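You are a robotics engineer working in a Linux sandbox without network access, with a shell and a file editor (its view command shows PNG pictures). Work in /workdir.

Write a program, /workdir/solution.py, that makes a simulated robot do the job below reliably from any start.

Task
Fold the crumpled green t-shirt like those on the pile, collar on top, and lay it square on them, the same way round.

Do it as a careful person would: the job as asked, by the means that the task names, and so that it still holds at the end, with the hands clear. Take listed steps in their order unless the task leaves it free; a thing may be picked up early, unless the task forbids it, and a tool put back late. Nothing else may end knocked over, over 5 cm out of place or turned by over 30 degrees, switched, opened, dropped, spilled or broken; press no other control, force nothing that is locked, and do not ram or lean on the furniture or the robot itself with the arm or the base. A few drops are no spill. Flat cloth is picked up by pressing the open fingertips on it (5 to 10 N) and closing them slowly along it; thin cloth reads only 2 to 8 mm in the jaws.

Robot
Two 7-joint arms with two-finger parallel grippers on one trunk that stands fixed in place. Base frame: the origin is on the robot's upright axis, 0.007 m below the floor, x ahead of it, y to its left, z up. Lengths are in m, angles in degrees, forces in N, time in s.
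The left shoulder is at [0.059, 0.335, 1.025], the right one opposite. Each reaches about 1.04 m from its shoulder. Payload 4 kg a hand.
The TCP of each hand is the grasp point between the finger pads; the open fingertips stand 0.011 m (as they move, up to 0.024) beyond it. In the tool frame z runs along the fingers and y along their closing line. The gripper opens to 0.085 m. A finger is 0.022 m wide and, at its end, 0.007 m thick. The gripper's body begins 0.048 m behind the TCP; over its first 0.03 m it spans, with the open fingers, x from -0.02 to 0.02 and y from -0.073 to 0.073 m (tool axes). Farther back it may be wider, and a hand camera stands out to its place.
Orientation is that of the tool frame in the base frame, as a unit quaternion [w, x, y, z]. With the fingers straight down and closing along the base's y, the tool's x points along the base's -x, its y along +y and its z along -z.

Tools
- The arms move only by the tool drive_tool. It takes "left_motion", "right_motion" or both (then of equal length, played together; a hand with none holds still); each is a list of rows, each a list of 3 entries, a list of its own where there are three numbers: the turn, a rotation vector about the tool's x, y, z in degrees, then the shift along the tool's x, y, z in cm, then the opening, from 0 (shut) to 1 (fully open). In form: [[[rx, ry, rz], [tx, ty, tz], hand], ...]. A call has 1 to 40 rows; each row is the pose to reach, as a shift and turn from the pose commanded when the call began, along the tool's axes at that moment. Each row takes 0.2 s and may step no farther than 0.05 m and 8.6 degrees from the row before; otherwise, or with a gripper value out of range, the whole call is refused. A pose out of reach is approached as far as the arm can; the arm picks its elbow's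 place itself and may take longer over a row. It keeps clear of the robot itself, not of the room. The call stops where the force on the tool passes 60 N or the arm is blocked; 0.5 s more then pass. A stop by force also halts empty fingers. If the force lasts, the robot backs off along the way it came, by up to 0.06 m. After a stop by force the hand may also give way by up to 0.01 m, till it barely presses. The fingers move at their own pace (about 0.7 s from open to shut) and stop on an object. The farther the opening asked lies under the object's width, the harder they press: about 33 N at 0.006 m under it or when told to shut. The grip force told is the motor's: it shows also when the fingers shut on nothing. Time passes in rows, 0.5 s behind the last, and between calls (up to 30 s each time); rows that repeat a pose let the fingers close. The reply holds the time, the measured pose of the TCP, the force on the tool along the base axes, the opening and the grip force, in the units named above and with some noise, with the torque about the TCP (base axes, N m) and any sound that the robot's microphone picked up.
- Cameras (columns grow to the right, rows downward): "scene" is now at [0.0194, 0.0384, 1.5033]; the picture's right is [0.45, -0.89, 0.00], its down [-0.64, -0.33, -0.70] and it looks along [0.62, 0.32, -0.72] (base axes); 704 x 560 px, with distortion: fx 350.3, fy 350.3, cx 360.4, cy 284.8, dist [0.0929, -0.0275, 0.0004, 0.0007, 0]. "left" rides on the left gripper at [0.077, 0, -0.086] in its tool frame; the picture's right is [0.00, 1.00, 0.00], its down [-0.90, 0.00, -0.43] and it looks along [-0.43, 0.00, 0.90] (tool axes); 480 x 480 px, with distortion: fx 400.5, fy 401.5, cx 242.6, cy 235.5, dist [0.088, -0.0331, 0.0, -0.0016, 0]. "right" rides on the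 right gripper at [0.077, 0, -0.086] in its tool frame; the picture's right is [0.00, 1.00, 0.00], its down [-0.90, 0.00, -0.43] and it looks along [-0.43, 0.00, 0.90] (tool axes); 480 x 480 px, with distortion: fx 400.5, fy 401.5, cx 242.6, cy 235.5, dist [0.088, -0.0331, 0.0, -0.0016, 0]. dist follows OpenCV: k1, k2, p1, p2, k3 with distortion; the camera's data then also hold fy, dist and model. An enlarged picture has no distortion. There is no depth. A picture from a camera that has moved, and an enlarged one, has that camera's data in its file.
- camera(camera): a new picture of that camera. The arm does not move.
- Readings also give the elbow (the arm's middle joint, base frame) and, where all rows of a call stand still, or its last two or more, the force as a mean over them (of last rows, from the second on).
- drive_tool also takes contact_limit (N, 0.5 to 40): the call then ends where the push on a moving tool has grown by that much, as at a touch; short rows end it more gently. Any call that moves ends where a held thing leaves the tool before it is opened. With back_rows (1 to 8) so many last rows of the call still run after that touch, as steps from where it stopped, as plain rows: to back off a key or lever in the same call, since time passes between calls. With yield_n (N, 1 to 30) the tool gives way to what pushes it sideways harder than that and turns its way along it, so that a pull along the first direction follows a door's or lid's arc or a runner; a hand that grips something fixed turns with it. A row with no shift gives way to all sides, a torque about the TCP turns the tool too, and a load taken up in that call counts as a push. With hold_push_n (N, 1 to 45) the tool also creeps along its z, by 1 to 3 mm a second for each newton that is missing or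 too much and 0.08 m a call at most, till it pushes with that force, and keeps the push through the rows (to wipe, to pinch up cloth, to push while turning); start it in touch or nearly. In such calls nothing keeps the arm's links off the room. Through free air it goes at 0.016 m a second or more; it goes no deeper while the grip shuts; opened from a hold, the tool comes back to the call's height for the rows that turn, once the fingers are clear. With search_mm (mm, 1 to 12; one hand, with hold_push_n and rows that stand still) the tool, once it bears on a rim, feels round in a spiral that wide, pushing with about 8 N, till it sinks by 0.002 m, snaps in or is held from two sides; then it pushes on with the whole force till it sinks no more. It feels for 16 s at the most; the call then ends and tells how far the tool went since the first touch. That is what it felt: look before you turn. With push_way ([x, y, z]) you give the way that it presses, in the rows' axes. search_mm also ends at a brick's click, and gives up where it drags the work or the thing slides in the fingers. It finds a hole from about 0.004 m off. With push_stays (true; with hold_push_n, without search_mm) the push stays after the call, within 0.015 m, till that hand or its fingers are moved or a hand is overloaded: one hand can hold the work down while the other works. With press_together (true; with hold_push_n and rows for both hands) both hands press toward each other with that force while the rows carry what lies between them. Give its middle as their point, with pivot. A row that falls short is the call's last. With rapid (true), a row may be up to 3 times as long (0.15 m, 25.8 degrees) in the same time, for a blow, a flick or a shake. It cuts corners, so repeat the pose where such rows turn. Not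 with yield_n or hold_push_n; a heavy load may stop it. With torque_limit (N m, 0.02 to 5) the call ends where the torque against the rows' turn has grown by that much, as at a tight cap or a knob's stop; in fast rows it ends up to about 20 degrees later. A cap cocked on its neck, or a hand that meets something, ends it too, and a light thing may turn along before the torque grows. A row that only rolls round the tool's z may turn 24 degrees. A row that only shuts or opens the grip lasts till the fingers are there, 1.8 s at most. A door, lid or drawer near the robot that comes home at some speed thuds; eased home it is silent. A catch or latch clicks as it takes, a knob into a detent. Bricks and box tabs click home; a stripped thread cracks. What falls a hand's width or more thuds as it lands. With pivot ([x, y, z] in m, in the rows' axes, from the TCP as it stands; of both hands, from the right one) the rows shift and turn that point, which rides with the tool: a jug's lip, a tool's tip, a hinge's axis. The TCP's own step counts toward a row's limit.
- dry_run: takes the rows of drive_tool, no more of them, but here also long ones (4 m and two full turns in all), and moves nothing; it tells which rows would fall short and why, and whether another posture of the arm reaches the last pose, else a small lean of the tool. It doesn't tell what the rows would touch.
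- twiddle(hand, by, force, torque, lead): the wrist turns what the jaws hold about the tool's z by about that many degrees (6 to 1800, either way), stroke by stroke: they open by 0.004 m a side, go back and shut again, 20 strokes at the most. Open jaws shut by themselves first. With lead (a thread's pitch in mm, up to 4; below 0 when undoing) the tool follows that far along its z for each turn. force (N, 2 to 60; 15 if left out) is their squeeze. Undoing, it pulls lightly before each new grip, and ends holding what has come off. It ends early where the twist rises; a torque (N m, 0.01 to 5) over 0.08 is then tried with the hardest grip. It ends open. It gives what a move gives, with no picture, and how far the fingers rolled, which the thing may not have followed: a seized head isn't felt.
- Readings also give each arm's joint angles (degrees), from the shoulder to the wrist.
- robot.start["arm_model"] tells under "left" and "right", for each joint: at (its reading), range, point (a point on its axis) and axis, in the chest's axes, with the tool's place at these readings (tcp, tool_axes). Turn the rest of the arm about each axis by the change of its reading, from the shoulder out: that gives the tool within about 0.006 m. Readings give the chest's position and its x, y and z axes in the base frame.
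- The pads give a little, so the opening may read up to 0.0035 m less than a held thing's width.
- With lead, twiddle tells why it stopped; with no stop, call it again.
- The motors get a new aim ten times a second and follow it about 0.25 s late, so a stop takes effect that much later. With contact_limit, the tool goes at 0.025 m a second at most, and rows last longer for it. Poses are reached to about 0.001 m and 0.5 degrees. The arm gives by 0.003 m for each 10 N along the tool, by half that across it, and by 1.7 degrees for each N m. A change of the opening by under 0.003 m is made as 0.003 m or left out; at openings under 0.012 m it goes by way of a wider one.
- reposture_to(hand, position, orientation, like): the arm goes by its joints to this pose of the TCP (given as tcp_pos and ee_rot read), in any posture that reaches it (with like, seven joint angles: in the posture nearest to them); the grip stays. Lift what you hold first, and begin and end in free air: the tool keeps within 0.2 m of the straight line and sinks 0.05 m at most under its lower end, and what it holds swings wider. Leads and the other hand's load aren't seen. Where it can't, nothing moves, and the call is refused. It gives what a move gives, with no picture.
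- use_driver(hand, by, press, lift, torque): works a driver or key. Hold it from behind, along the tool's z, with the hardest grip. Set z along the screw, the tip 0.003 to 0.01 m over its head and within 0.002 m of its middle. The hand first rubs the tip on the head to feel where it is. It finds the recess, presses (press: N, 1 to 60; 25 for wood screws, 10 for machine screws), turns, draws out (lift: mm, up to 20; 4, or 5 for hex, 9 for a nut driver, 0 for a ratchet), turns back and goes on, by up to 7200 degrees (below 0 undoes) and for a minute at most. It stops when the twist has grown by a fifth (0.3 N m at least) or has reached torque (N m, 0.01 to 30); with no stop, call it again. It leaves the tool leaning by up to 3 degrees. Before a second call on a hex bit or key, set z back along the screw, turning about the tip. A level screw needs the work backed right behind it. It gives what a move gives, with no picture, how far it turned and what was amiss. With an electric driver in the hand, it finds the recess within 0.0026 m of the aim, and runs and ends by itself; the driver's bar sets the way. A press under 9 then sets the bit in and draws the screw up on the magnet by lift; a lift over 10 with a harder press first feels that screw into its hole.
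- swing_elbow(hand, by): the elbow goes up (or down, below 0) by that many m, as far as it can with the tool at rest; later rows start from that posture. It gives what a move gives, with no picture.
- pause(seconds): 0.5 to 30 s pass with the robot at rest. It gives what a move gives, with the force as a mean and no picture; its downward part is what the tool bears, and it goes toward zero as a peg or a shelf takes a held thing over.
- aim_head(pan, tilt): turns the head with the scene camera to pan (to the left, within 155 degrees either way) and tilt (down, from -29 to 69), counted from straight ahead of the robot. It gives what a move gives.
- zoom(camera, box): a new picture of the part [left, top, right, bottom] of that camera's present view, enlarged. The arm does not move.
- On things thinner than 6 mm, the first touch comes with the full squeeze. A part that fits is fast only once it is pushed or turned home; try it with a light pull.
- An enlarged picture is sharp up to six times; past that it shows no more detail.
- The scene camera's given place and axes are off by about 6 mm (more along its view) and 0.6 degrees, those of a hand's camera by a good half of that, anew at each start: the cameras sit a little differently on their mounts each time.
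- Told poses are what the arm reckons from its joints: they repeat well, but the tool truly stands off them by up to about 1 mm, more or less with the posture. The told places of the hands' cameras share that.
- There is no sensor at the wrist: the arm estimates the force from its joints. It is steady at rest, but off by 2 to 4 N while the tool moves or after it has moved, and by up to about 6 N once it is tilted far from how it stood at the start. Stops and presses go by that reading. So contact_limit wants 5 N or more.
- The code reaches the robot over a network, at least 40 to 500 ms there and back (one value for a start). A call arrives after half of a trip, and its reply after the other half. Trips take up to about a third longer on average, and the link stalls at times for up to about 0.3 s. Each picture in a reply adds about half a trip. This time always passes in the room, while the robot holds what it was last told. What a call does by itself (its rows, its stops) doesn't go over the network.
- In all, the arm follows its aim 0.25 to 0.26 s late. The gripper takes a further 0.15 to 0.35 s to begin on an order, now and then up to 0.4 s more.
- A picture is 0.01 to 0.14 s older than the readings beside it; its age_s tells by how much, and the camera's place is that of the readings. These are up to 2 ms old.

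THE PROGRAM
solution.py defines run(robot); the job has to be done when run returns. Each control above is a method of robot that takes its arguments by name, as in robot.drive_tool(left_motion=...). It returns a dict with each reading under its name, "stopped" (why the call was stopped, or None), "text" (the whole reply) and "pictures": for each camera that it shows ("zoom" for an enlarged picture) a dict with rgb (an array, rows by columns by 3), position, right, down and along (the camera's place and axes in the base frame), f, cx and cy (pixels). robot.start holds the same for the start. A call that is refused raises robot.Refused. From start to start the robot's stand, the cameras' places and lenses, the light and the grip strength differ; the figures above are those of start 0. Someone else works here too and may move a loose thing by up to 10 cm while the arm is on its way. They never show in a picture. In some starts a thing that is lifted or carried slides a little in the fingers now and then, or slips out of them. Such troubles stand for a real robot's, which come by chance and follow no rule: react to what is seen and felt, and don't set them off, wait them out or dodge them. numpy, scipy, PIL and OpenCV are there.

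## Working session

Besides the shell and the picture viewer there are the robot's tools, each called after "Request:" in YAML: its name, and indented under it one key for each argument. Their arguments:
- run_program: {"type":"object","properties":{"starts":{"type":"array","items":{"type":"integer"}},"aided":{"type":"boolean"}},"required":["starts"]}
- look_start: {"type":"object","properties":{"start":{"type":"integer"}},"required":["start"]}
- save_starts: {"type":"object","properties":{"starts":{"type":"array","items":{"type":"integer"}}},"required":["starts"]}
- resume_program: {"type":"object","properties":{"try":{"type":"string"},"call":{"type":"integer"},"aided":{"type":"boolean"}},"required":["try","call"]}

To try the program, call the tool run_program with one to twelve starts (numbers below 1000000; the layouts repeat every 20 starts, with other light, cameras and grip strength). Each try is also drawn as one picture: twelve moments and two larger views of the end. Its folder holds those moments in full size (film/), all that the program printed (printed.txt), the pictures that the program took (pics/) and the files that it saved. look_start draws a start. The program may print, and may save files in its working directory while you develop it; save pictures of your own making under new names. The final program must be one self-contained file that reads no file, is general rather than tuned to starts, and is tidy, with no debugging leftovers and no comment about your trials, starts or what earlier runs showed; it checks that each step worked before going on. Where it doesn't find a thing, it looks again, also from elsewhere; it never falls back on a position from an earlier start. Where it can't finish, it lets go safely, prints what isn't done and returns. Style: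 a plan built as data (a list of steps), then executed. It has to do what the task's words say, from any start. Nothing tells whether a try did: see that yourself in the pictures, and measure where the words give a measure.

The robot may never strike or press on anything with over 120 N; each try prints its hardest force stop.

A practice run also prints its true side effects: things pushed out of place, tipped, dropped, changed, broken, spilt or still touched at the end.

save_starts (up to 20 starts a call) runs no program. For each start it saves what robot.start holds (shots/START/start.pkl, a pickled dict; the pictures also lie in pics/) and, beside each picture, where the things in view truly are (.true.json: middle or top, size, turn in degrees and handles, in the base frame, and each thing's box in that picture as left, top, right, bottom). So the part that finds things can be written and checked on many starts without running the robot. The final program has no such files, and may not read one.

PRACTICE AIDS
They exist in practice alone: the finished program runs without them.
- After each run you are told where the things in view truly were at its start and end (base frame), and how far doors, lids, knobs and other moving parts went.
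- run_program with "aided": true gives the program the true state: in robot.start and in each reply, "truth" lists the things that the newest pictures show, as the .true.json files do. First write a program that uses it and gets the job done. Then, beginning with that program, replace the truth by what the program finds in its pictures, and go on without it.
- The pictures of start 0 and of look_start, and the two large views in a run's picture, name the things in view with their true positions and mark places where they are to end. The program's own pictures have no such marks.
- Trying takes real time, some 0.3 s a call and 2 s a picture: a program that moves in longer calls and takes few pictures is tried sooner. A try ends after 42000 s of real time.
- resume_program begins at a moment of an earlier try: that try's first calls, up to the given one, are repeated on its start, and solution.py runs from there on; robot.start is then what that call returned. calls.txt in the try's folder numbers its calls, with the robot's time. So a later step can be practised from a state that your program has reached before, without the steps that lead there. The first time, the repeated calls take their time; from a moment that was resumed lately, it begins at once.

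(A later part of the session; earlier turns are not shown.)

```bash
cd /workdir/dev; cat p3_arms.py
```

```text
# ---------------------------------------------------------------- arms

ARM_AXIS = {"left": np.array([0.06, 0.33]), "right": np.array([0.06, -0.33])}
SHOULDER_Z = 1.025
UPPER_ARM, FOREARM, WRIST_TO_TIP = 0.4208, 0.3143, 0.3335
TIP_BEYOND_TCP = 0.024
CAMERA_FROM_TIP = np.array([0.077, 0.0, -0.11])
FULL_GAP = 0.085
WRIST_NEAR, WRIST_FAR, WRIST_BEND, WRIST_ROLL = 0.29, 0.718, 108.0, 140.0
OUT_OF_REACH = 500.0

# tip: the end of the shut fingers. heading: where the camera's side points. lean: the way and
# the angle by which the fingers point off the vertical. gap: the opening in m.
Pose = namedtuple("Pose", "tip heading lean gap")


def finger_axis(lean):
    angle = np.radians(norm(lean))
    return at(unit(lean) * np.sin(angle)[..., None], -np.cos(angle))


def tool_turn(pose):
    return (Rotation.from_rotvec([pose.lean[1], -pose.lean[0], 0.0], degrees=True)
            * Rotation.from_euler("xz", [180.0, pose.heading], degrees=True))


def pose_of(tip, turn, gap):
    axis = turn.apply(UP)
    lean = unit(axis[:2]) * np.degrees(np.arccos(np.clip(-axis[2], -1, 1)))
    upright = Rotation.from_rotvec([lean[1], -lean[0], 0.0], degrees=True).inv() * turn
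    return Pose(tip, float(bearing(upright.apply([1.0, 0, 0]))), lean, gap)


def corner_drop(pose):
    """How far the lowest corner of leaning fingers lies under the middle of their end."""
    return 0.011 * np.sin(np.radians(norm(pose.lean)))


def azimuth(hand, xy):
    """The direction of the arm's plane when its hand is over xy."""
    return bearing(np.asarray(xy)[..., :2] - ARM_AXIS[hand])


def arm_shape(hand, tip, lean):
    """Elbow and wrist with the elbow up, the wrist's distance from the shoulder and its bend."""
    axis = finger_axis(lean)
    wrist = tip - WRIST_TO_TIP * axis
    shoulder = at(ARM_AXIS[hand], SHOULDER_Z)
    out = wrist - shoulder
    span = norm(out)
    rise = np.arccos(np.clip((UPPER_ARM ** 2 + span ** 2 - FOREARM ** 2) / (2 * UPPER_ARM * span), -1, 1))
    slope = np.arctan2(out[..., 2], norm(out[..., :2])) + rise
    elbow = shoulder + UPPER_ARM * at(unit(out[..., :2]) * np.cos(slope)[..., None], np.sin(slope))
    bend = np.degrees(np.arccos(np.clip(np.sum(unit(wrist - elbow) * axis, -1), -1, 1)))
    return elbow, wrist, span, bend


def strain(hand, tip, lean):
    """By how many m a pose lies outside what the arm does with ease."""
    _, _, span, bend = arm_shape(hand, tip, lean)
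    return (np.maximum(span - WRIST_FAR, 0) + np.maximum(WRIST_NEAR - span, 0)
            + 0.004 * np.maximum(bend - WRIST_BEND, 0))


def within_reach(hand, pose):
    """The pose with the least added lean that lets the arm reach it."""
    if strain(hand, pose.tip, pose.lean) == 0:
        return pose
    extra = np.arange(-60.0, 105.0, 0.5)
    leans = pose.lean + extra[:, None] * toward(azimuth(hand, pose.tip))
    return pose._replace(lean=leans[np.argmin(strain(hand, pose.tip, leans) + 3e-4 * np.abs(extra))])


@lru_cache(maxsize=None)
def least_leans(z, most):
    """By distance in cm and by the lean's angle to the arm's plane in 5 degree steps: the least lean that reaches."""
    radii, leans = np.arange(0.0, 1.2, 0.01)[:, None], np.arange(0.0, most + 1, 3.0)
    tips = at(ARM_AXIS["left"] + radii[..., None, None] * toward(0.0), z)
    fine = strain("left", tips, leans[:, None] * toward(np.arange(0.0, 91, 5))[:, None]) == 0
    return np.where(fine.any(-1) & (radii > 0.3), leans[fine.argmax(-1)], OUT_OF_REACH)


def lean_needed(hand, xy, z, off=0.0, most=96):
    """The lean that reaching over xy at height z takes, if it is `off` degrees out of the arm's plane."""
    radius = np.minimum(np.int32(norm(np.asarray(xy)[..., :2] - ARM_AXIS[hand]) * 100 + 1), 119)
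    return least_leans(round(float(z), 2), most)[radius, np.int32(off / 5 + 0.5)]


# Balls (x, y, z from the tip in the tool's axes, and radius) that cover gripper, cameras and wrist.
HAND_BALLS = np.array([[0, 0, -0.015, 0.02], [0, 0, -0.05, 0.03], [0, 0.025, -0.09, 0.035],
                       [0, -0.025, -0.09, 0.035], [0, 0, -0.14, 0.045], [0.077, 0, -0.115, 0.025],
                       [-0.05, 0, -0.13, 0.03], [0.055, 0.02, -0.185, 0.035], [0.055, -0.02, -0.185, 0.035],
                       [0, 0, -0.2, 0.042], [0, 0, -0.26, 0.045], [0, 0, -0.33, 0.06]])
BODY_RADII = np.r_[HAND_BALLS[:, 3], np.full(12, 0.065)]


def body_balls(hand, pose):
    """The middles of the balls that cover hand and arm."""
    elbow, wrist, _, _ = arm_shape(hand, pose.tip, pose.lean)
    links = np.vstack([np.linspace(at(ARM_AXIS[hand], SHOULDER_Z), elbow, 6), np.linspace(elbow, wrist, 6)])
    return np.vstack([pose.tip + tool_turn(pose).apply(HAND_BALLS[:, :3]), links])


def clearance(poses):
    """The free space between the two arms."""
    a, b = (body_balls(hand, poses[hand]) for hand in HANDS)
    return float(np.min(norm(a[:, None] - b) - BODY_RADII[:, None] - BODY_RADII))


def outward(xy):
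    """The direction halfway between those of the two arms."""
    return (azimuth("left", xy) + azimuth("right", xy)) / 2


def kept_apart(poses):
    """Both poses in reach, with the wrists leaned away from each other as far as the arms need."""
    poses = {hand: within_reach(hand, pose) for hand, pose in poses.items()}
    for _ in range(7):
        if not -0.08 < clearance(poses) < 0.028:
            break
        poses = max(({**poses, hand: within_reach(hand, pose._replace(lean=pose.lean + step))}
                     for hand, pose in poses.items()
                     for step in 8 * toward(bearing(poses[OTHER[hand]].tip - pose.tip) + np.array([-60, 0, 60]))),
                    key=clearance)
    return poses


def between(hand, start, end, share, swing):
    """A pose on the way from one to another: straight, or swung round the arm's upright axis."""
    tip = start.tip + share * (end.tip - start.tip)
    if swing:
        a, b = start.tip[:2] - ARM_AXIS[hand], end.tip[:2] - ARM_AXIS[hand]
        angle, radius = bearing(a) + share * (bearing(b) - bearing(a)), norm(a) + share * (norm(b) - norm(a))
        tip = at(ARM_AXIS[hand] + radius * toward(angle), tip[2])
    first, last = (azimuth(hand, p.tip) + wrap(p.heading - azimuth(hand, p.tip)) for p in (start, end))
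    lean = sum(weight * turned(p.lean, azimuth(hand, tip) - azimuth(hand, p.tip))
               for weight, p in ((1 - share, start), (share, end)))
    return Pose(tip, first + share * (last - first), lean, end.gap)


def part_way(start, end, share):
    return {hand: within_reach(hand, between(hand, start[hand], end[hand], share, False)) for hand in HANDS}


def eased(legs):
    """The legs, with one more put in wherever the arms would come close on the way from one to the next."""
    more = legs[:1]
    for start, end in zip(legs, legs[1:]):
        middle = part_way(start, end, 0.5)
        more += [{**end, **kept_apart(middle)}, end] if clearance(middle) < 0.016 else [end]
    return more


def stay_apart(legs):
    """Whether the arms also keep clear of each other on the way from each of the legs to the next."""
    return all(clearance(part_way(start, end, share)) > 0.007
               for start, end in zip(legs, legs[1:]) for share in (0.2, 0.4, 0.6, 0.8))


def shifted(pose, by, **changes):
    return pose._replace(tip=pose.tip + by, **changes)


def park_pose(hand):
    tip = at(ARM_AXIS[hand] + 0.4 * toward(62.0 * SIDE[hand]), 1.03)
    return Pose(tip, float(azimuth(hand, tip)), np.zeros(2), 0.05)


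class Arms:
    """Moves the hands through poses given in the base frame."""

    def __init__(self, robot):
        self.robot = robot
        self.state = robot.start
        self.pose = {hand: self.measured(hand, FULL_GAP) for hand in HANDS}

    def call(self, control, **arguments):
        reply = getattr(self.robot, control)(**arguments)
        if "left_tcp_pos" in reply:
            self.state = reply
        return reply

    def measured(self, hand, gap):
        w, x, y, z = self.state[hand + "_ee_rot"]
        turn = Rotation.from_quat([x, y, z, w])
        return pose_of(self.state[hand + "_tcp_pos"] + TIP_BEYOND_TCP * turn.apply(UP), turn, gap)

    def locate(self, *hands):
        """Takes the measured place of the fingertips as the one that later moves start from."""
        for hand in hands:
            self.pose[hand] = self.pose[hand]._replace(tip=self.measured(hand, 0.0).tip)

    def width(self, hand):
        return self.state[hand + "_width"]

    def force(self, hand):
        return np.array(self.state[hand + "_wrist_force"], float)

    def rows(self, legs, speed, swing):
        """Poses 0.2 s apart along legs, each leg a dict of the poses that it ends in."""
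        hands = [hand for hand in HANDS if any(hand in leg for leg in legs)]
        now, rows = {hand: self.pose[hand] for hand in hands}, []
        for leg in legs:
            goal = {hand: leg.get(hand, now[hand]) for hand in hands}
            pace = leg.get("speed", speed)

            def on_way(share):
                return {hand: within_reach(hand, between(hand, now[hand], goal[hand], share, swing))
                        for hand in hands}

            shares = np.linspace(0, 1, 13)
            marks = [on_way(share) for share in shares]
            effort = np.zeros(len(shares) - 1) + 1e-6
            for hand in hands:
                turns = Rotation.concatenate([tool_turn(mark[hand]) for mark in marks])
                angles = np.degrees((turns[:-1].inv() * turns[1:]).magnitude())
                steps = norm(np.diff([mark[hand].tip for mark in marks], axis=0))
                effort = np.maximum.reduce([effort, steps / (0.2 * pace), angles / max(6.5, 28 * pace)])
            run = np.r_[0, np.cumsum(effort)]
            count = max(int(np.ceil(run[-1])), leg.get("rows", 1))
            rows += [on_way(share) for share in np.interp(np.linspace(0, run[-1], count + 1)[1:], run, shares)]
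            now = goal
        return rows

    def least_clearance(self, rows):
        return min(clearance({**self.pose, **row}) for row in rows[::-2])

    def move(self, *legs, speed=0.22, swing=False, **options):
        """Runs the legs; tells whether a touch that was asked for ended them."""
        rows = self.rows(legs, speed, swing)
        if self.least_clearance(rows) < min(0.002, clearance(self.pose) - 0.005):
            raise Setback("the arms would be in each other's way")
        for first in range(0, len(rows), 40):
            part, motions, rapid = rows[first:first + 40], {}, False
            for hand in part[0]:
                poses = [self.pose[hand]] + [row[hand] for row in part]
                turns = Rotation.concatenate([tool_turn(pose) for pose in poses])
                places = [pose.tip for pose in poses] - TIP_BEYOND_TCP * turns.apply(UP)
                tcp, turn = places[0], turns[0]
                rapid |= bool(norm(np.diff(places, axis=0)).max() > 0.0495
                              or np.degrees((turns[:-1].inv() * turns[1:]).magnitude()).max() > 8.4)
                spins = (turn.inv() * turns[1:]).as_rotvec(degrees=True).tolist()
                shifts = (100 * turn.inv().apply(places[1:] - tcp)).tolist()
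                motions[hand + "_motion"] = [[spin, shift, min(float(row[hand].gap / FULL_GAP), 1.0)]
                                             for spin, shift, row in zip(spins, shifts, part)]
            stopped = self.call("drive_tool", **motions, **options, **({"rapid": True} if rapid else {}))["stopped"]
            for hand, pose in part[-1].items():
                reached = self.measured(hand, pose.gap)
                astray = np.degrees((tool_turn(pose).inv() * tool_turn(reached)).magnitude())
                short = (norm(reached.tip - pose.tip) > 0.012 or astray > 4) and norm(self.force(hand)) < 8
                self.pose[hand] = reached if stopped or short else pose
            if stopped and "contact_limit" not in options:
                raise Setback("a move was stopped: " + stopped)
            if stopped:
                return True
        return False

    def straighten(self, hand):
        """Parks an arm with the elbow up and the wrist in the middle of its range."""
        pose = park_pose(hand)
        x, y, z, w = (float(v) for v in tool_turn(pose).as_quat())
        self.call("reposture_to", hand=hand, position=(pose.tip + TIP_BEYOND_TCP * UP).tolist(),
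                  orientation=[w, x, y, z], like=[-SIDE[hand] * pose.heading, 13, 0, 90, 0, 77, 0])
        self.pose[hand] = self.measured(hand, self.pose[hand].gap)
```

```bash
cd /workdir; ls runs | tail -15; cat runs/026_*/printed.txt | head -30; ls runs/026_*; cat dev/p4_cell.py
```

```text
023_start6115
023_start6119
025_start7002
025_start7006
025_start7010
025_start7011
025_start7012
025_start7013
025_start7014
025_start7015
025_start7016
025_start7017
025_start7018
025_start7019
026_start7006
begin 402.6 ('l', [-17, 19, 62, 92, -17, 80, 19], [0.19, 0.38, 1.42], [0.247, 0.684, 1.029], 62, 0) ('r', [-9, 44, 104, 92, 137, -98, -132], [0.35, -0.39, 1.32], [0.248, -0.684, 1.031], -62, 1)
straight left 406.1 ('l', [-61, 13, 2, 90, 0, 77, 0], [0.1, 0.42, 1.43], [0.248, 0.684, 1.031], 62, 0) ('r', [-9, 44, 104, 92, 137, -98, -132], [0.35, -0.39, 1.32], [0.248, -0.684, 1.031], -62, 0)
None
straight right 422.2 ('l', [-61, 13, 2, 90, 0, 77, 0], [0.1, 0.42, 1.43], [0.248, 0.684, 1.03], 62, 0) ('r', [-60, 13, 2, 90, -1, 77, 0], [0.1, -0.41, 1.44], [0.248, -0.684, 1.03], -62, 0)
None
calls.txt
film
film.png
log.txt
printed.txt
solution.py
# ---------------------------------------------------------------- planning what two hands carry

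FREE, CARRY, DRAPE, GENTLE = 0.5, 0.24, 0.17, 0.1  # speeds in m/s
PINCH_GAP = 0.04
HANGING = 0.54  # held this high by any point, the shirt is clear of the table
STEEPEST = 51  # the greatest lean at which the fingers still pinch flat cloth
SQUARELY, ROUGHLY, ANY_WAY = 24, 72, 90  # by how many degrees a pinch may be turned from the line between the hands

# order: the hands on the first and the second spot.
Grip = namedtuple("Grip", "cost order poses")
# A way of laying cloth down, in a frame of its own. way: the two held points at each stage, with their heights
# over the table. cover: where the cloth ends. tilt: how far the fingers lean toward the cloth at the end.
# later: roughly how awkward the next step is, for an array of frames. fits: whether it can be done, for one frame.
Lay = namedtuple("Lay", "way cover speed tilt later fits", defaults=(None, lambda frame: True))
Carry = namedtuple("Carry", "grip legs frame lay")
Lane = namedtuple("Lane", "cost start end")


def drape_way(held, trail, length, drag, end=0.011):
    """Stages that lay hanging cloth down foot first; it comes to lie along `trail` from the two held points."""
    stages = ((length + drag + 0.01, length + 0.025), (drag + 0.03, end + 0.02), (0.0, end))
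    return np.array([at(held + trail * back, height) for back, height in stages])


def skew(pairs):
    """By what angle pairs of points, the left hand's first, are turned from lying side by side before the robot."""
    return np.abs(wrap(bearing(pairs[..., 0, :] - pairs[..., 1, :]) - outward(pairs.mean(-2)) - 90))


def skew_cost(pairs):
    """How awkward it is for the arms that one hand stands behind the other."""
    angle = skew(pairs)
    return (0.002 * angle ** 2 + 0.7 * np.maximum(angle - 55, 0)) * 0.35 / norm(pairs[..., 0, :] - pairs[..., 1, :])


def swing_to(grip, pair):
    """By how much the hands turn together from a grip to a pair of points."""
    first, second = (grip.poses[hand].tip for hand in grip.order)
    return wrap(bearing(pair[..., 0, :] - pair[..., 1, :]) - bearing(first - second))


class Planner:
    """Chooses grips, and places to lay cloth down, on a table at height z with the pile on it."""

    def __init__(self, table, z, pile, pile_top):
        self.table, self.z, self.pile, self.pile_top = table, z, pile, pile_top

    def room(self, xy, overhang=0.0):
        """How far points keep from the table's edge and from the pile."""
        return np.minimum(self.table.depth(xy) + overhang, -self.pile.depth(xy))

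    def lay_room(self, lay, frames, overhang=0.0):
        """The same for the cloth of a lay and the hands at its end, in each of many frames."""
        rim = hull(lay.cover)
        facing = turned(unit(np.roll(rim, -1, 0) - rim), -90.0)
        corners = turned(self.pile.corners() - frames.centre[..., None, :], -np.asarray(frames.angle)[..., None])
        return np.minimum.reduce([self.room(frames.each(rim), overhang).min(-1),
                                  (corners @ facing.T - np.sum(rim * facing, -1)).max(-1).min(-1),
                                  -self.pile.depth(frames.each(np.vstack(lay.way[-2:]))).max(-1) - 0.04])

    def pile_gap(self, balls):
        """The free space between the pile and the balls that cover an arm."""
        beside, above = np.maximum(-self.pile.depth(balls), 0), np.maximum(balls[..., 2] - self.pile_top, 0)
        return (np.hypot(beside, above) - BODY_RADII).min(-1)

    def lane(self, hand):
        """The best free stretch along which a hand can trail the shirt, so that both hands reach its foot."""
        ends, other = Grid(self.table, 0.02).points().reshape(-1, 1, 1, 2), OTHER[hand]
        back, lengths = -SIDE[hand] * toward(np.arange(30.0, 151, 5))[:, None], np.array([0.58, 0.53, 0.48])
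        starts, feet, parked = ends + lengths[:, None] * back, ends + 0.45 * back, park_pose(other).tip[:2]
        cost = (500 * (lengths[0] - lengths) + lean_needed(hand, ends, self.z) + lean_needed(other, feet, self.z)
                + 0.4 * lean_needed(hand, starts, self.z + HANGING + 0.08, most=90)
                + 0.2 * lean_needed(hand, feet, self.z, most=STEEPEST))
        for weight, wanted, space in ((3000, 0.1, self.room(ends)), (3000, 0.11, self.room((ends + feet) / 2)),
                                      (3000, 0.15, self.room(feet)), (3000, 0.24, norm(starts - parked)),
                                      (600, 0.33, norm(feet - parked)), (600, 0.48, norm(ends - ARM_AXIS[hand])),
                                      (600, 0.44, norm(feet - ARM_AXIS[other])), (300, 0.12, self.table.depth(starts))):
            cost = cost + weight * np.maximum(wanted - space, 0)
        best = np.unravel_index(np.argmin(cost), cost.shape)
        return Lane(cost[best], starts[best], ends[best[0], 0, 0])

    def pinch_poses(self, hand, spot, line, play, gap):
        """Poses that put both fingertips on a spot and shut them across `line`, give or take `play` degrees.

        There is one list, easiest first, for each way round that the hand can stand."""
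        arm, tip = float(azimuth(hand, spot)), at(spot, self.z)
        leans = np.arange(-27.0, STEEPEST + 1, 3.0)
        if play == ANY_WAY:
            ways = [[(roll, 0.0) for roll in (0.0, -35.0, 35.0, -70.0, 70.0)]]
        else:
            ways = [[(wrap(line - arm + back) + askew, askew) for askew in range(-play, play + 1, 12)]
                    for back in (0, 180)]
        lists = []
        for rolls in ways:
            found = []
            for roll, askew in rolls:
                heading = arm + roll
                fine = leans[(strain(hand, tip, leans[:, None] * toward(heading)) == 0) & (abs(roll) < WRIST_ROLL)]
                cost = 0.1 * abs(roll) + 1.3 * abs(askew)
                found += [(cost + abs(lean), Pose(tip, heading, lean * toward(heading), gap))
                          for lean in fine[(fine - min(fine, key=abs, default=0.0)) % 9 == 0]]
            lists.append(sorted(found, key=lambda option: option[0])[:12])
        return [found for found in lists if found]

    def grips(self, spots, play, gap=PINCH_GAP, orders=(HANDS, HANDS[::-1])):
        """The different ways in which the two hands can pinch two spots with the arms apart, easiest first."""
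        line, grips = float(bearing(spots[1] - spots[0])), []
        for order in orders:
            stances = [self.pinch_poses(hand, spot, line, play, gap) for hand, spot in zip(order, spots)]
            for options in product(*stances):
                a, b = (np.array([body_balls(hand, pose) for _, pose in own]) for hand, own in zip(order, options))
                space = (norm(a[:, None, :, None] - b[:, None]) - BODY_RADII[:, None] - BODY_RADII).min((2, 3))
                space = np.minimum(space, np.minimum.outer(self.pile_gap(a), self.pile_gap(b)) + 0.012)
                costs = np.add.outer(*([cost for cost, _ in own] for own in options))
                costs += 600 * np.maximum(0.04 - space, 0)
                i, j = np.unravel_index(np.argmin(costs + OUT_OF_REACH * (space < 0.015)), costs.shape)
                if space[i, j] >= 0.015:
                    grips.append(Grip(costs[i, j], order, dict(zip(order, (options[0][i][1], options[1][j][1])))))
        return sorted(grips, key=lambda grip: grip.cost)

    def grip_costs(self, pairs, play):
        """Roughly how awkward pairs of spots are to pinch, the first of each by the left hand."""
        line, cost = bearing(pairs[..., 0, :] - pairs[..., 1, :]), skew_cost(pairs)
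        for k, hand in enumerate(HANDS):
            spot = pairs[..., k, :] + 0.02 * unit(pairs[..., k, :] - ARM_AXIS[hand])
            off = np.abs(wrap(line - azimuth(hand, spot), 180.0)) * (play != ANY_WAY)
            cost = cost + np.min([lean_needed(hand, spot, self.z, np.maximum(off - askew, 0), STEEPEST) + 1.3 * askew
                                  for askew in range(0, play, 18)], 0)
        return cost

    def lay_costs(self, order, lay, frames):
        """How awkward a lay is in each of many frames."""
        room = self.lay_room(lay, frames)
        cost = 400 * np.maximum(0.05 - room, 0) + 8000 * np.maximum(0.015 - room, 0) + lay.later(frames)
        ways = np.stack([frames.each(lay.way[:, order.index(hand)]) for hand in HANDS], -2)
        for k, hand in enumerate(HANDS):
            cost = cost + 300 * np.maximum(0.42 - norm(ways[..., k, :] - ARM_AXIS[hand]).min(-1), 0)
            for stage, height in enumerate(lay.way[:, k, 2]):
                weight, most = (0.7, STEEPEST) if height < 0.08 else (0.25, 96)
                cost = cost + weight * lean_needed(hand, ways[..., stage, k, :], self.z + height, most=most)
        return cost + skew_cost(ways[..., [0, -1], :, :]).sum(-1)

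    def leg(self, order, tips, headings, leans, speed):
        """A leg to two points with the arms apart; None if they can't get there."""
        poses = kept_apart({hand: Pose(*parts, 0.0) for hand, *parts in zip(order, tips, headings, leans)})
        if clearance(poses) > 0.013 and all(self.can_take(hand, pose) for hand, pose in poses.items()):
            return {**poses, "speed": speed}
        return None

    def lay_legs(self, order, headings, lay, frame):
        way = at(frame.world(lay.way[..., :2]), self.z + lay.way[..., 2])
        tilt, legs = lay.tilt * unit((way[-2] - way[-1]).mean(0)[:2]), []
        for stage in reversed(range(len(way))):
            legs.insert(0, self.leg(order, way[stage], headings, [tilt * (stage >= len(way) - 2)] * 2, lay.speed))
            if legs[0] is None:
                return None
        for leg, hand in product(legs[-2:], HANDS):
            leg[hand] = shifted(leg[hand], corner_drop(leg[hand]) * UP)
        return eased(legs)

    def legs(self, grip, rise, lay, frame):
        """From a grip up by `rise`, over with the hands turning as one, and along the lay; None if the arms can't."""
        start, headings, leans, _ = (np.array(part) for part in zip(*(grip.poses[hand] for hand in grip.order)))
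        goal = at(frame.world(lay.way[0, :, :2]), self.z + lay.way[0, :, 2])
        swing = swing_to(grip, goal)
        laying = self.lay_legs(grip.order, headings + swing, lay, frame)
        if laying is None:
            return None
        while norm(rise[:2]) > 0.01 and any(lean_needed(hand, tip, tip[2]) > 70
                                            for hand, tip in zip(grip.order, start + rise)):
            rise = rise * [0.6, 0.6, 1.0]
        marks = [(start + 0.15 * rise, 0.0, GENTLE), (start + rise, 0.0, CARRY)]
        for share, speed in ((0.25, CARRY), (0.5, CARRY), (0.7, CARRY), (0.88, DRAPE)):
            middle = (1 - share) * (start.mean(0) + rise) + share * goal.mean(0)
            span = (1 - share) * norm(start[0] - start[1]) + share * norm(goal[0, :2] - goal[1, :2])
            half = at(span / 2 * toward(bearing(start[0] - start[1]) + share * swing), 0.0)
            marks.append(([middle + half, middle - half], share, speed))
        lifting = [self.leg(grip.order, tips, headings + share * swing, (1 - share) * turned(leans, share * swing),
                            speed) for tips, share, speed in marks]
        settling = [{**laying[0], "speed": 0.06}, {**laying[0], "rows": 2}]
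        return lifting + settling + laying[1:] if all(lifting) and stay_apart(lifting + laying) else None

    def can_take(self, hand, pose):
        balls, roll = body_balls(hand, pose), pose.heading - azimuth(hand, pose.tip)
        return (strain(hand, pose.tip, pose.lean) < 0.002 and abs(roll) < WRIST_ROLL + 5
                and (balls[:, 2] - BODY_RADII)[2:].min() > self.z + 0.004 and self.pile_gap(balls) > 0)

    def carry(self, grips, rise, lays):
        """The grip, the place and the legs that do one of the lays with most ease; None if none can be done."""
        places = Grid(self.table, 0.025).points().reshape(-1, 2)
        farther = np.maximum(*(norm(places - axis) for axis in ARM_AXIS.values()))
        places, trials = places[(self.room(places) > 0.02) & (farther < 1.2)], []
        for order, lay in product(sorted({grip.order for grip in grips}), lays):
            turns = np.arange(-80.0, 105.0, 8.0) + 90.0 * SIDE[order[0]] - bearing(np.subtract(*lay.way[0]))
            origins = places[:, None] - turned(lay.way[-1, :, :2].mean(0), turns)
            costs = self.lay_costs(order, lay, Rect(origins, turns, None))
            ends = origins[:, :, None, None] + turned(lay.way[[0, -1], :, :2], turns[:, None, None])
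            for grip in (grip for grip in grips if grip.order == order):
                swing = swing_to(grip, ends)
                rolls = [np.abs(grip.poses[hand].heading + swing - azimuth(hand, ends[..., k, :]))
                         for k, hand in enumerate(order)]
                turning = 0.06 * np.abs(swing) + 3 * np.maximum(np.maximum(*rolls) - WRIST_ROLL + 15, 0)
                trials.append((grip, lay, origins, turns, costs + grip.cost + turning.max(-1)))
        for _ in range(60 if trials else 0):
            grip, lay, origins, turns, costs = min(trials, key=lambda trial: trial[-1].min())
            i, j = np.unravel_index(np.argmin(costs), costs.shape)
            frame = Rect(origins[i, j], turns[j], None)
            legs = self.lay_room(lay, frame, overhang=0.02) > 0 and self.legs(grip, rise, lay, frame)
            if legs and lay.fits(frame):
                LOG("plan", _, "cost %.0f" % costs[i, j], "skew", -80 + 8 * j, grip.order, "tilt", lay.tilt, "grip %.0f" % grip.cost)  # dbg
                return Carry(grip, legs, frame, lay)
            if _ < 2: LOG("rejected cost %.0f" % costs[i, j], -80 + 8 * j, "room %.3f" % self.lay_room(lay, frame), bool(legs))  # dbg
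            costs[norm(places - places[i]) < 0.07, j] += OUT_OF_REACH
            costs[:, max(j - 1, 0):j + 2] += 4
        return None
```

```bash
cd /workdir; for d in runs/025_*; do echo "== $d: $(tail -1 $d/calls.txt | cut -c1-80)"; cat $d/printed.txt | cut -c1-150; done; cat dev/ed.py; cat dev/fake.py | head -120
```

```text
== runs/025_start7002: 311 935.5 s zoom
Trying again, since the shirt lies askew on the pile.
Trying again, since the fingers get too little cloth.
Trying again, since the fingers get too little cloth.
Trying again, since the fingers get too little cloth.
Trying again, since the fingers get too little cloth.
The shirt lies folded on the pile.
== runs/025_start7006: 1037 2678.4 s drive_tool
Trying again, since the fold across the waist is not straight or not in the middle.
Trying again, since the shirt does not come to lie flat.
Trying again, since a move was stopped: stopped in row 19 (left hand): the held thing left the tool; the commanded pose is now the measured one.
Trying again, since the shirt does not come to lie flat.
Trying again, since the fingers get too little cloth.
Trying again, since the shirt does not come to lie flat.
Stopped, since a move was stopped: stopped in row 3 (left hand): the held thing left the tool; the commanded pose is now the measured one. Not done: s
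== runs/025_start7010: 123 337.8 s zoom
The shirt lies folded on the pile.
== runs/025_start7011: 97 263.5 s zoom
The shirt lies folded on the pile.
== runs/025_start7012: 254 722.0 s zoom
Trying again, since the shirt hangs over the pile's edge.
The shirt lies folded on the pile.
== runs/025_start7013: 304 859.9 s zoom
Trying again, since the shirt hangs over the pile's edge.
Trying again, since something sticks out from the folded shirt.
The shirt lies folded on the pile.
== runs/025_start7014: 106 317.2 s zoom
The shirt lies folded on the pile.
== runs/025_start7015: 281 779.0 s zoom
Trying again, since the chest does not lie smooth on top.
Trying again, since something sticks out from the folded shirt.
The shirt lies folded on the pile.
== runs/025_start7016: 292 966.8 s zoom
Trying again, since the shirt lies askew on the pile.
Trying again, since the fold across the waist is not straight or not in the middle.
The shirt lies folded on the pile.
== runs/025_start7017: 115 321.9 s zoom
The shirt lies folded on the pile.
== runs/025_start7018: 98 256.4 s zoom
The shirt lies folded on the pile.
== runs/025_start7019: 152 443.6 s zoom
The shirt lies folded on the pile.
def sub(f,a,b):
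    s=open(f).read(); assert s.count(a)==1,(f,s.count(a),a); open(f,'w').write(s.replace(a,b))
def between(f,a,b,new):
    s=open(f).read(); i=s.index(a); j=s.index(b,i); open(f,'w').write(s[:i]+new+s[j:])
"""A kinematic stand-in for catching plain code errors offline: the cloth is painted where it was meant to go."""
import numpy as np, pickle, glob, cv2, json, os, sys, time
from scipy.spatial.transform import Rotation as R
class Fake:
    class Refused(Exception): pass
    def __init__(s, n):
        s.start = pickle.load(open(f'/workdir/shots/{n}/start.pkl', 'rb')); s.st = {k: v for k, v in s.start.items() if k != 'pictures'}; s.st['text'] = ''
        s.truth = json.load(open(f'/workdir/shots/{n}/pics/000_scene.true.json'))['things']; s.z = s.truth[0]['neck'][2] - .003
        s.paint = None
    def rep(s, **k): return {**s.st, **k}
    def reposture_to(s, hand, position, orientation, like=None):
        s.st[hand + '_tcp_pos'] = position; s.st[hand + '_ee_rot'] = orientation; return s.rep()
    def camera(s, camera): return s.rep(pictures=s.start['pictures'])
    def pause(s, seconds): return s.rep()
    def zoom(s, camera, box): return s.rep(pictures={'zoom': s.paint or s.start['pictures']['scene']})
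    def drive_tool(s, rapid=False, contact_limit=None, hold_push_n=None, push_way=None, **k):
        json.dumps(k); stop = None
        for h in ('left', 'right'):
            if h + '_motion' not in k: continue
            w, x, y, z = s.st[h + '_ee_rot']; R0 = R.from_quat([x, y, z, w]); p0 = np.array(s.st[h + '_tcp_pos']); pr, Rr = p0, R0
            assert 1 <= len(k[h + '_motion']) <= 40
            for r, t, g in k[h + '_motion']:
                p = p0 + R0.apply(t) / 100; Q = R0 * R.from_rotvec(r, degrees=True); f = 3 if rapid else 1
                if np.linalg.norm(p - pr) > .05 * f or np.degrees((Rr.inv() * Q).magnitude()) > 8.6 * f or not 0 <= g <= 1: raise s.Refused('row')
                pr, Rr = p, Q
                if contact_limit and p[2] < s.z + .08: stop = 'touch'; break
            x, y, z, w = Q.as_quat(); s.st[h + '_ee_rot'] = [w, x, y, z]; s.st[h + '_tcp_pos'] = p.tolist(); s.st[h + '_width'] = max(g * .085, .008); n = len(k[h + '_motion'])
        s.st['clock'] += .2 * n + .7
        return s.rep(stopped=stop)
def play(n):
    F = int(os.environ.get("FLIP", 0))
    os.makedirs(f'/tmp/fake{F}_start{n}', exist_ok=True); os.chdir(f'/tmp/fake{F}_start{n}'); os.system('rm -f *')
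    g = {}; exec(compile(open('/workdir/solution.py').read(), '/workdir/solution.py', 'exec'), g)
    f = Fake(int(n)); B = g['Bench']; g['DUMP'] = lambda *a: None; g['MOST_SETBACKS'] = 0
    if 'TUNE' in g: g['TUNE']['way'] = 0
    def survey(b):
        for h in g['HANDS']: b.arms.straighten(h)
        b.z = f.z; b.pile_top = f.z + .041
        b.wide = f.start['pictures']['scene']; f.b = b
        heap = np.array(f.truth[0]['centre'][:2]); k = np.array(f.truth[0]['corners']); a = float(g['bearing'](k[0] - k[2])) - 65.8
        T = f.T = g['Rect'](heap, a, None); pc = T.world([-.018, -.373])
        b.table = g['Rect'](T.world([0.0975, 0.024]), a, np.array([.3125, .631])); b.pile = b.top_shirt = g['Rect'](pc, a + 1.5, np.array([.111, .092]))
        paint(heap + .1 * g['toward'](np.arange(0., 360, 72)))
    def paint(poly, frame=None):
        pic = dict(f.start['pictures']['scene']); k = 3
        pic.update(f=pic['f'] * k, fy=pic['fy'] * k, cx=pic['cx'] * k, cy=pic['cy'] * k); im = np.zeros((560 * k, 704 * k, 3), np.uint8) + np.uint8([180, 130, 80]); v = g['View'](pic)
        fill = lambda p, c, z: cv2.fillPoly(im, [np.int32(8 * v.pixels(g['at'](p, z)))], c, cv2.LINE_AA, shift=3)
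        fill(poly, (50, 100, 70), f.z + .004)
        if frame is not None: fill(frame.world(g['Rect'](g['CHEST'], 0., np.array([.022, .052])).corners()), (200, 200, 200), f.z + .01)
        pic['rgb'] = im; f.paint = pic
    trail, carry, plan = B.trail, B.carry, g['Planner'].carry
    def trail2(b, h, **k):
        start, end = trail(b, h, **k); paint(end + g['turned'](np.array([[0, 0], [.36, -.07], [.47, 0], [.36, .07]]), g['bearing'](start - end))); return start, end
    def plan2(*a):
        t = time.time(); r = plan(*a); g['LOG']('plan time %.2f' % (time.time() - t)); return r
    def carry2(b, s, p, *a):
        carry(b, s, p, *a); fr = p.frame; L = p.legs
        g['LOG']('   at %.0f' % g['wrap'](fr.angle - f.T.angle), 'L', *[f.T.local(L[i]['left'].tip) for i in (0, 7, -1)], 'R', *[f.T.local(L[i]['right'].tip) for i in (0, 7, -1)])
        if p.lay.cover is None: return
        if len(p.lay.cover) == 4 and p.lay.cover[0, 1] == .25:
            ends = [L[-1][h].tip[:2] for h in g['HANDS']][::1 if F % 2 else -1]; tr = g['unit'](L[-3]['left'].tip[:2] - L[-1]['left'].tip[:2])
            for flip in (1, g['MIRROR']):
                P = np.vstack([g['PATTERN'][-5:], g['PATTERN'][:8]]) * flip
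                Q = g['turned'](P - (P[0] + P[-1]) / 2, g['bearing'](ends[0] - ends[1]) - g['bearing'](P[0] - P[-1]))
                if Q.mean(0) @ tr > 0:
                    f.n = getattr(f, 'n', 0) + 1; right_way = F < 2 or f.n > 1
                    o = np.mean(ends, 0) - .02 * tr; an = g['bearing'](ends[0] - ends[1]) - g['bearing'](P[0] - P[-1])
                    away = tr @ g['turned'](L[-1]['left'].tip[:2] - L[-1]['right'].tip[:2], -90.) > 0
                    paint(Q + o, g['Rect'](o - g['turned']((P[0] + P[-1]) / 2, an), an, None) if away == right_way else None)
        elif p.lay.speed == .12:
            H = np.array([[-.02, .01], [0, .054], [-.02, .086], [-.02, .157], [-.066, .157], [-.123, .248], [-.204, .189], [-.197, .153], [-.222, .153]])
            paint(fr.world(np.vstack([H, H[::-1] * [1, -1]])), fr)
        else: paint(fr.world(g['PATTERN']), fr)
    def find_pile(b, near, load=0): b.pile = b.top_shirt = b.pile._replace(centre=near); g['LOG']('pile at', f.T.local(near))
    B.survey, B.trail, B.carry, B.find_pile, g['Planner'].carry = survey, trail2, carry2, find_pile, plan2
    class Scan:
        def __init__(s, views, stack, z):
            s.views, s.stack = views, stack; s.inner, s.outer = (g['Grid'](stack._replace(half=stack.half + m), .001) for m in (-.02, .07))
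            f.scans = getattr(f, 'scans', 0) + 1
            s.heights = z + (f.scans > 1) * (.03 + .02 * np.exp(-g['norm'](stack.local(s.inner.points()) - [-.08, -.06]) / .08))
        def chest(s, h): return s.stack
        def collar(s, h): return s.stack.centre
        def shadows(s, h, c): return 0.
        def extent(s, f): return np.full((2, 4), .09)
    g['Scan'] = Scan
    g['run'](f); print(n, 'clock %.0f' % f.st['clock'])
if __name__ == '__main__':
    for n in sys.argv[1:]: play(n)
```

```bash
cd /workdir; cat dev/hist.py; cat dev/dbg.py; ls runs | cut -c1-3 | uniq -c | tr '\n' ';'
```

```text
import glob,os,subprocess,sys,json
import numpy as np
d,lo,hi,h=sys.argv[1],int(sys.argv[2]),int(sys.argv[3]),sys.argv[4]
num=lambda f:int(os.path.basename(f).split('_')[0])
fs=sorted(glob.glob(f'/workdir/runs/{d}/pics/*_zoom.png'),key=num); ns=[num(f) for f in fs]
keep=[f for k,f in enumerate(fs) if lo<ns[k]<=hi and ns[k]-ns[k-1]>2]
subprocess.run(['python','/workdir/dev/mont.py',sys.argv[5] if len(sys.argv)>5 else '/tmp/b.png','2000',h]+keep)

# ---- development logging
import time as _time, json as _json, pickle as _pickle, traceback as _tb
np.set_printoptions(precision=3, suppress=True, linewidth=220, **({'legacy': '1.25'} if np.__version__ >= '2' else {}))
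_logf = open("log.txt", "w")
def LOG(*a):
    print(*a, file=_logf, flush=True)
_call = Arms.call
_N = [0]; TRUTH = {}
def _logged(self, control, **k):
    t = _time.time(); c = self.state["clock"]
    r = _call(self, control, **k); _N[0] += 1
    hs = [h for h in HANDS if h + "_motion" in k or k.get("hand") == h]
    n = len(k[hs[0] + "_motion"]) if control == "drive_tool" else 0
    opt = {a: b for a, b in k.items() if not a.endswith("_motion")} if control == "drive_tool" else ""
    LOG("#%d t=%.0f %s rows %d real %.0f sim %.1f %s %s" % (_N[0], self.state["clock"], control, n, _time.time() - t, self.state["clock"] - c, opt or "", (r.get("stopped") or "")[:70]))
    for h in hs:
        m = self.measured(h, 0)
        LOG("     ", h[0], m.tip, "hd %.0f ln %.0f" % (m.heading, norm(m.lean)), "w %.4f" % r[h + "_width"], "F", r[h + "_wrist_force"], "g", r[h + "_gripper_force"], "j", [round(j) for j in r[h + "_joint angles"]])
    for line in r.get("text", "").split("\n"):
        if line and not line.startswith(("clock", "left", "right", "chest", "head", "stopped", "pictures", "taken")) and "of its own" not in line: LOG("      >", line[:200])
    piles = [(x["centre"], x["yaw"] + 90) for x in r.get("truth") or [] if x["name"].startswith("folded")]
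    if piles: TRUTH["pile"] = piles
    for x in r.get("truth") or []:
        if x["name"] == "green t-shirt" and control in ("zoom", "camera"):
            TRUTH["shirt"] = x; LOG("      truth", x["own_corners"], x["neck"], x["lies_open"], x["top_z"], {a: b for a, b in x.items() if a not in ("own_corners", "neck", "lies_open", "top_z", "name", "box", "centre", "corners")} or "")
    return r
Arms.call = _logged
def SAVE(name, im):
    cv2.imwrite("d%03d_%s.jpg" % (_N[0], name), np.ascontiguousarray(im[..., ::-1]), [cv2.IMWRITE_JPEG_QUALITY, 92])
def DUMP(name, obj):
    _pickle.dump(obj, open("k%03d_%s.pkl" % (_N[0], name), "wb"))

_move = Arms.move
def _moved(self, *legs, **k):
    r = _move(self, *legs, **k)
    e = {h[0]: np.round(1000 * (self.measured(h, 0).tip - self.pose[h].tip)) for h in HANDS}
    if max(norm(v) for v in e.values()) > 3: LOG("      err mm", e)
    return r
Arms.move = _moved
import os as _os, re as _re
START = int((_re.findall(r"start(\d+)", _os.getcwd()) or [0])[-1])


def SHOW(name, s, frame=None, spots=(), text=""):
    g = Grid(Rect((s.outline.min(0) + s.outline.max(0)) / 2, s.grid.rect.angle, np.array([.28, .3])), 0.001); im = s.view.from_above(g, s.z + 0.004)
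    if frame is not None:
        for p in resample(frame.world(PATTERN), 0.012): cv2.circle(im, tuple(int(v) for v in g.pixels(p)), 1, (255, 255, 255), -1)
    for p in spots: cv2.circle(im, tuple(int(v) for v in g.pixels(p)), 4, (255, 0, 0), -1)
    cv2.putText(im, text, (5, im.shape[0] - 10), 0, 1, (255, 255, 0), 2)
    SAVE(name, im)
def AIR(b):
    SAVE("air", View(b.zoom(np.array([b.arms.pose[h].tip + d * UP for h in HANDS for d in (0.06, b.z - 0.03 - b.arms.pose[h].tip[2])]), 40)).rgb)
def OWN(frame):
    return "own " + str(frame.local(np.array(TRUTH["shirt"]["own_corners"] + [TRUTH["shirt"]["neck"]])).round(3).tolist()) if "shirt" in TRUTH else ""
def TOP():
    t = sorted(TRUTH["pile"], key=lambda x: -x[0][2])[0]; return Rect(np.array(t[0][:2]), t[1], np.array([.1145, .0945]))
def CORNERS(side=1):
    if "shirt" not in TRUTH or "pile" not in TRUTH: return ""
    T = TOP(); c = T.local(np.array(TRUTH["shirt"]["corners"])) * [1, side]
    c = [c[np.argmax(c @ d)] for d in ([1, 1], [-1, 1], [1, -1], [-1, -1])]
    return "nearC %s nearW %s farC %s farW %s neck %s h %d" % (*[np.int32(1000 * p) for p in c], np.int32(1000 * T.local(np.array(TRUTH["shirt"]["neck"])) * [1, side]), 1000 * (TRUTH["shirt"]["top_z"] - max(x[0][2] for x in TRUTH["pile"]) - 0.0105))
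def FINAL(job, name):
    b = job.bench; im = job.loaded.views[1].from_above(job.loaded.outer, b.pile_top + 0.015)
    SAVE(name, im)
    SAVE("side", View(b.zoom(at(b.pile._replace(half=b.pile.half + .04).corners(), b.pile_top))).rgb)
    LOG(name, CORNERS(getattr(b, "side", 1)), "seen %.3f" % job.thickness().max())
def LASTFOLD(c, cost):
    grip, legs, pile, lay = c; sw = swing_to(grip, pile.world(lay.way[0, :, :2]))
    LOG("last fold cost %.0f grip %.0f swing %.0f tilt %d side %d" % (cost, grip.cost, sw, lay.tilt, np.sign(lay.way[-1, 0, 1])), grip.order, "askew", [round(wrap(legs[-1][h].heading - pile.angle)) for h in grip.order], "leans", *[np.round([turned(leg[h].lean, -a) for h in grip.order]).ravel() for leg, a in ((grip.poses, pile.angle - sw), (legs[-3], pile.angle), (legs[-1], pile.angle))])
def CAP(job):
    if job.bench.arms.state["clock"] > LAST_RESTART + 40: raise GiveUp("dev time cap")
_run = run
def run(robot):
    try:
        _run(robot)
    except Exception as e:
        LOG(_tb.format_exc()); print("CRASH", repr(e)[:100])
      1 002;      1 003;      4 005;     12 006;     12 007;     12 008;      7 009;      1 010;      1 011;     12 012;     12 013;     10 014;     12 015;     12 017;     12 018;     12 019;     12 022;     12 023;     12 025;      1 026;
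```

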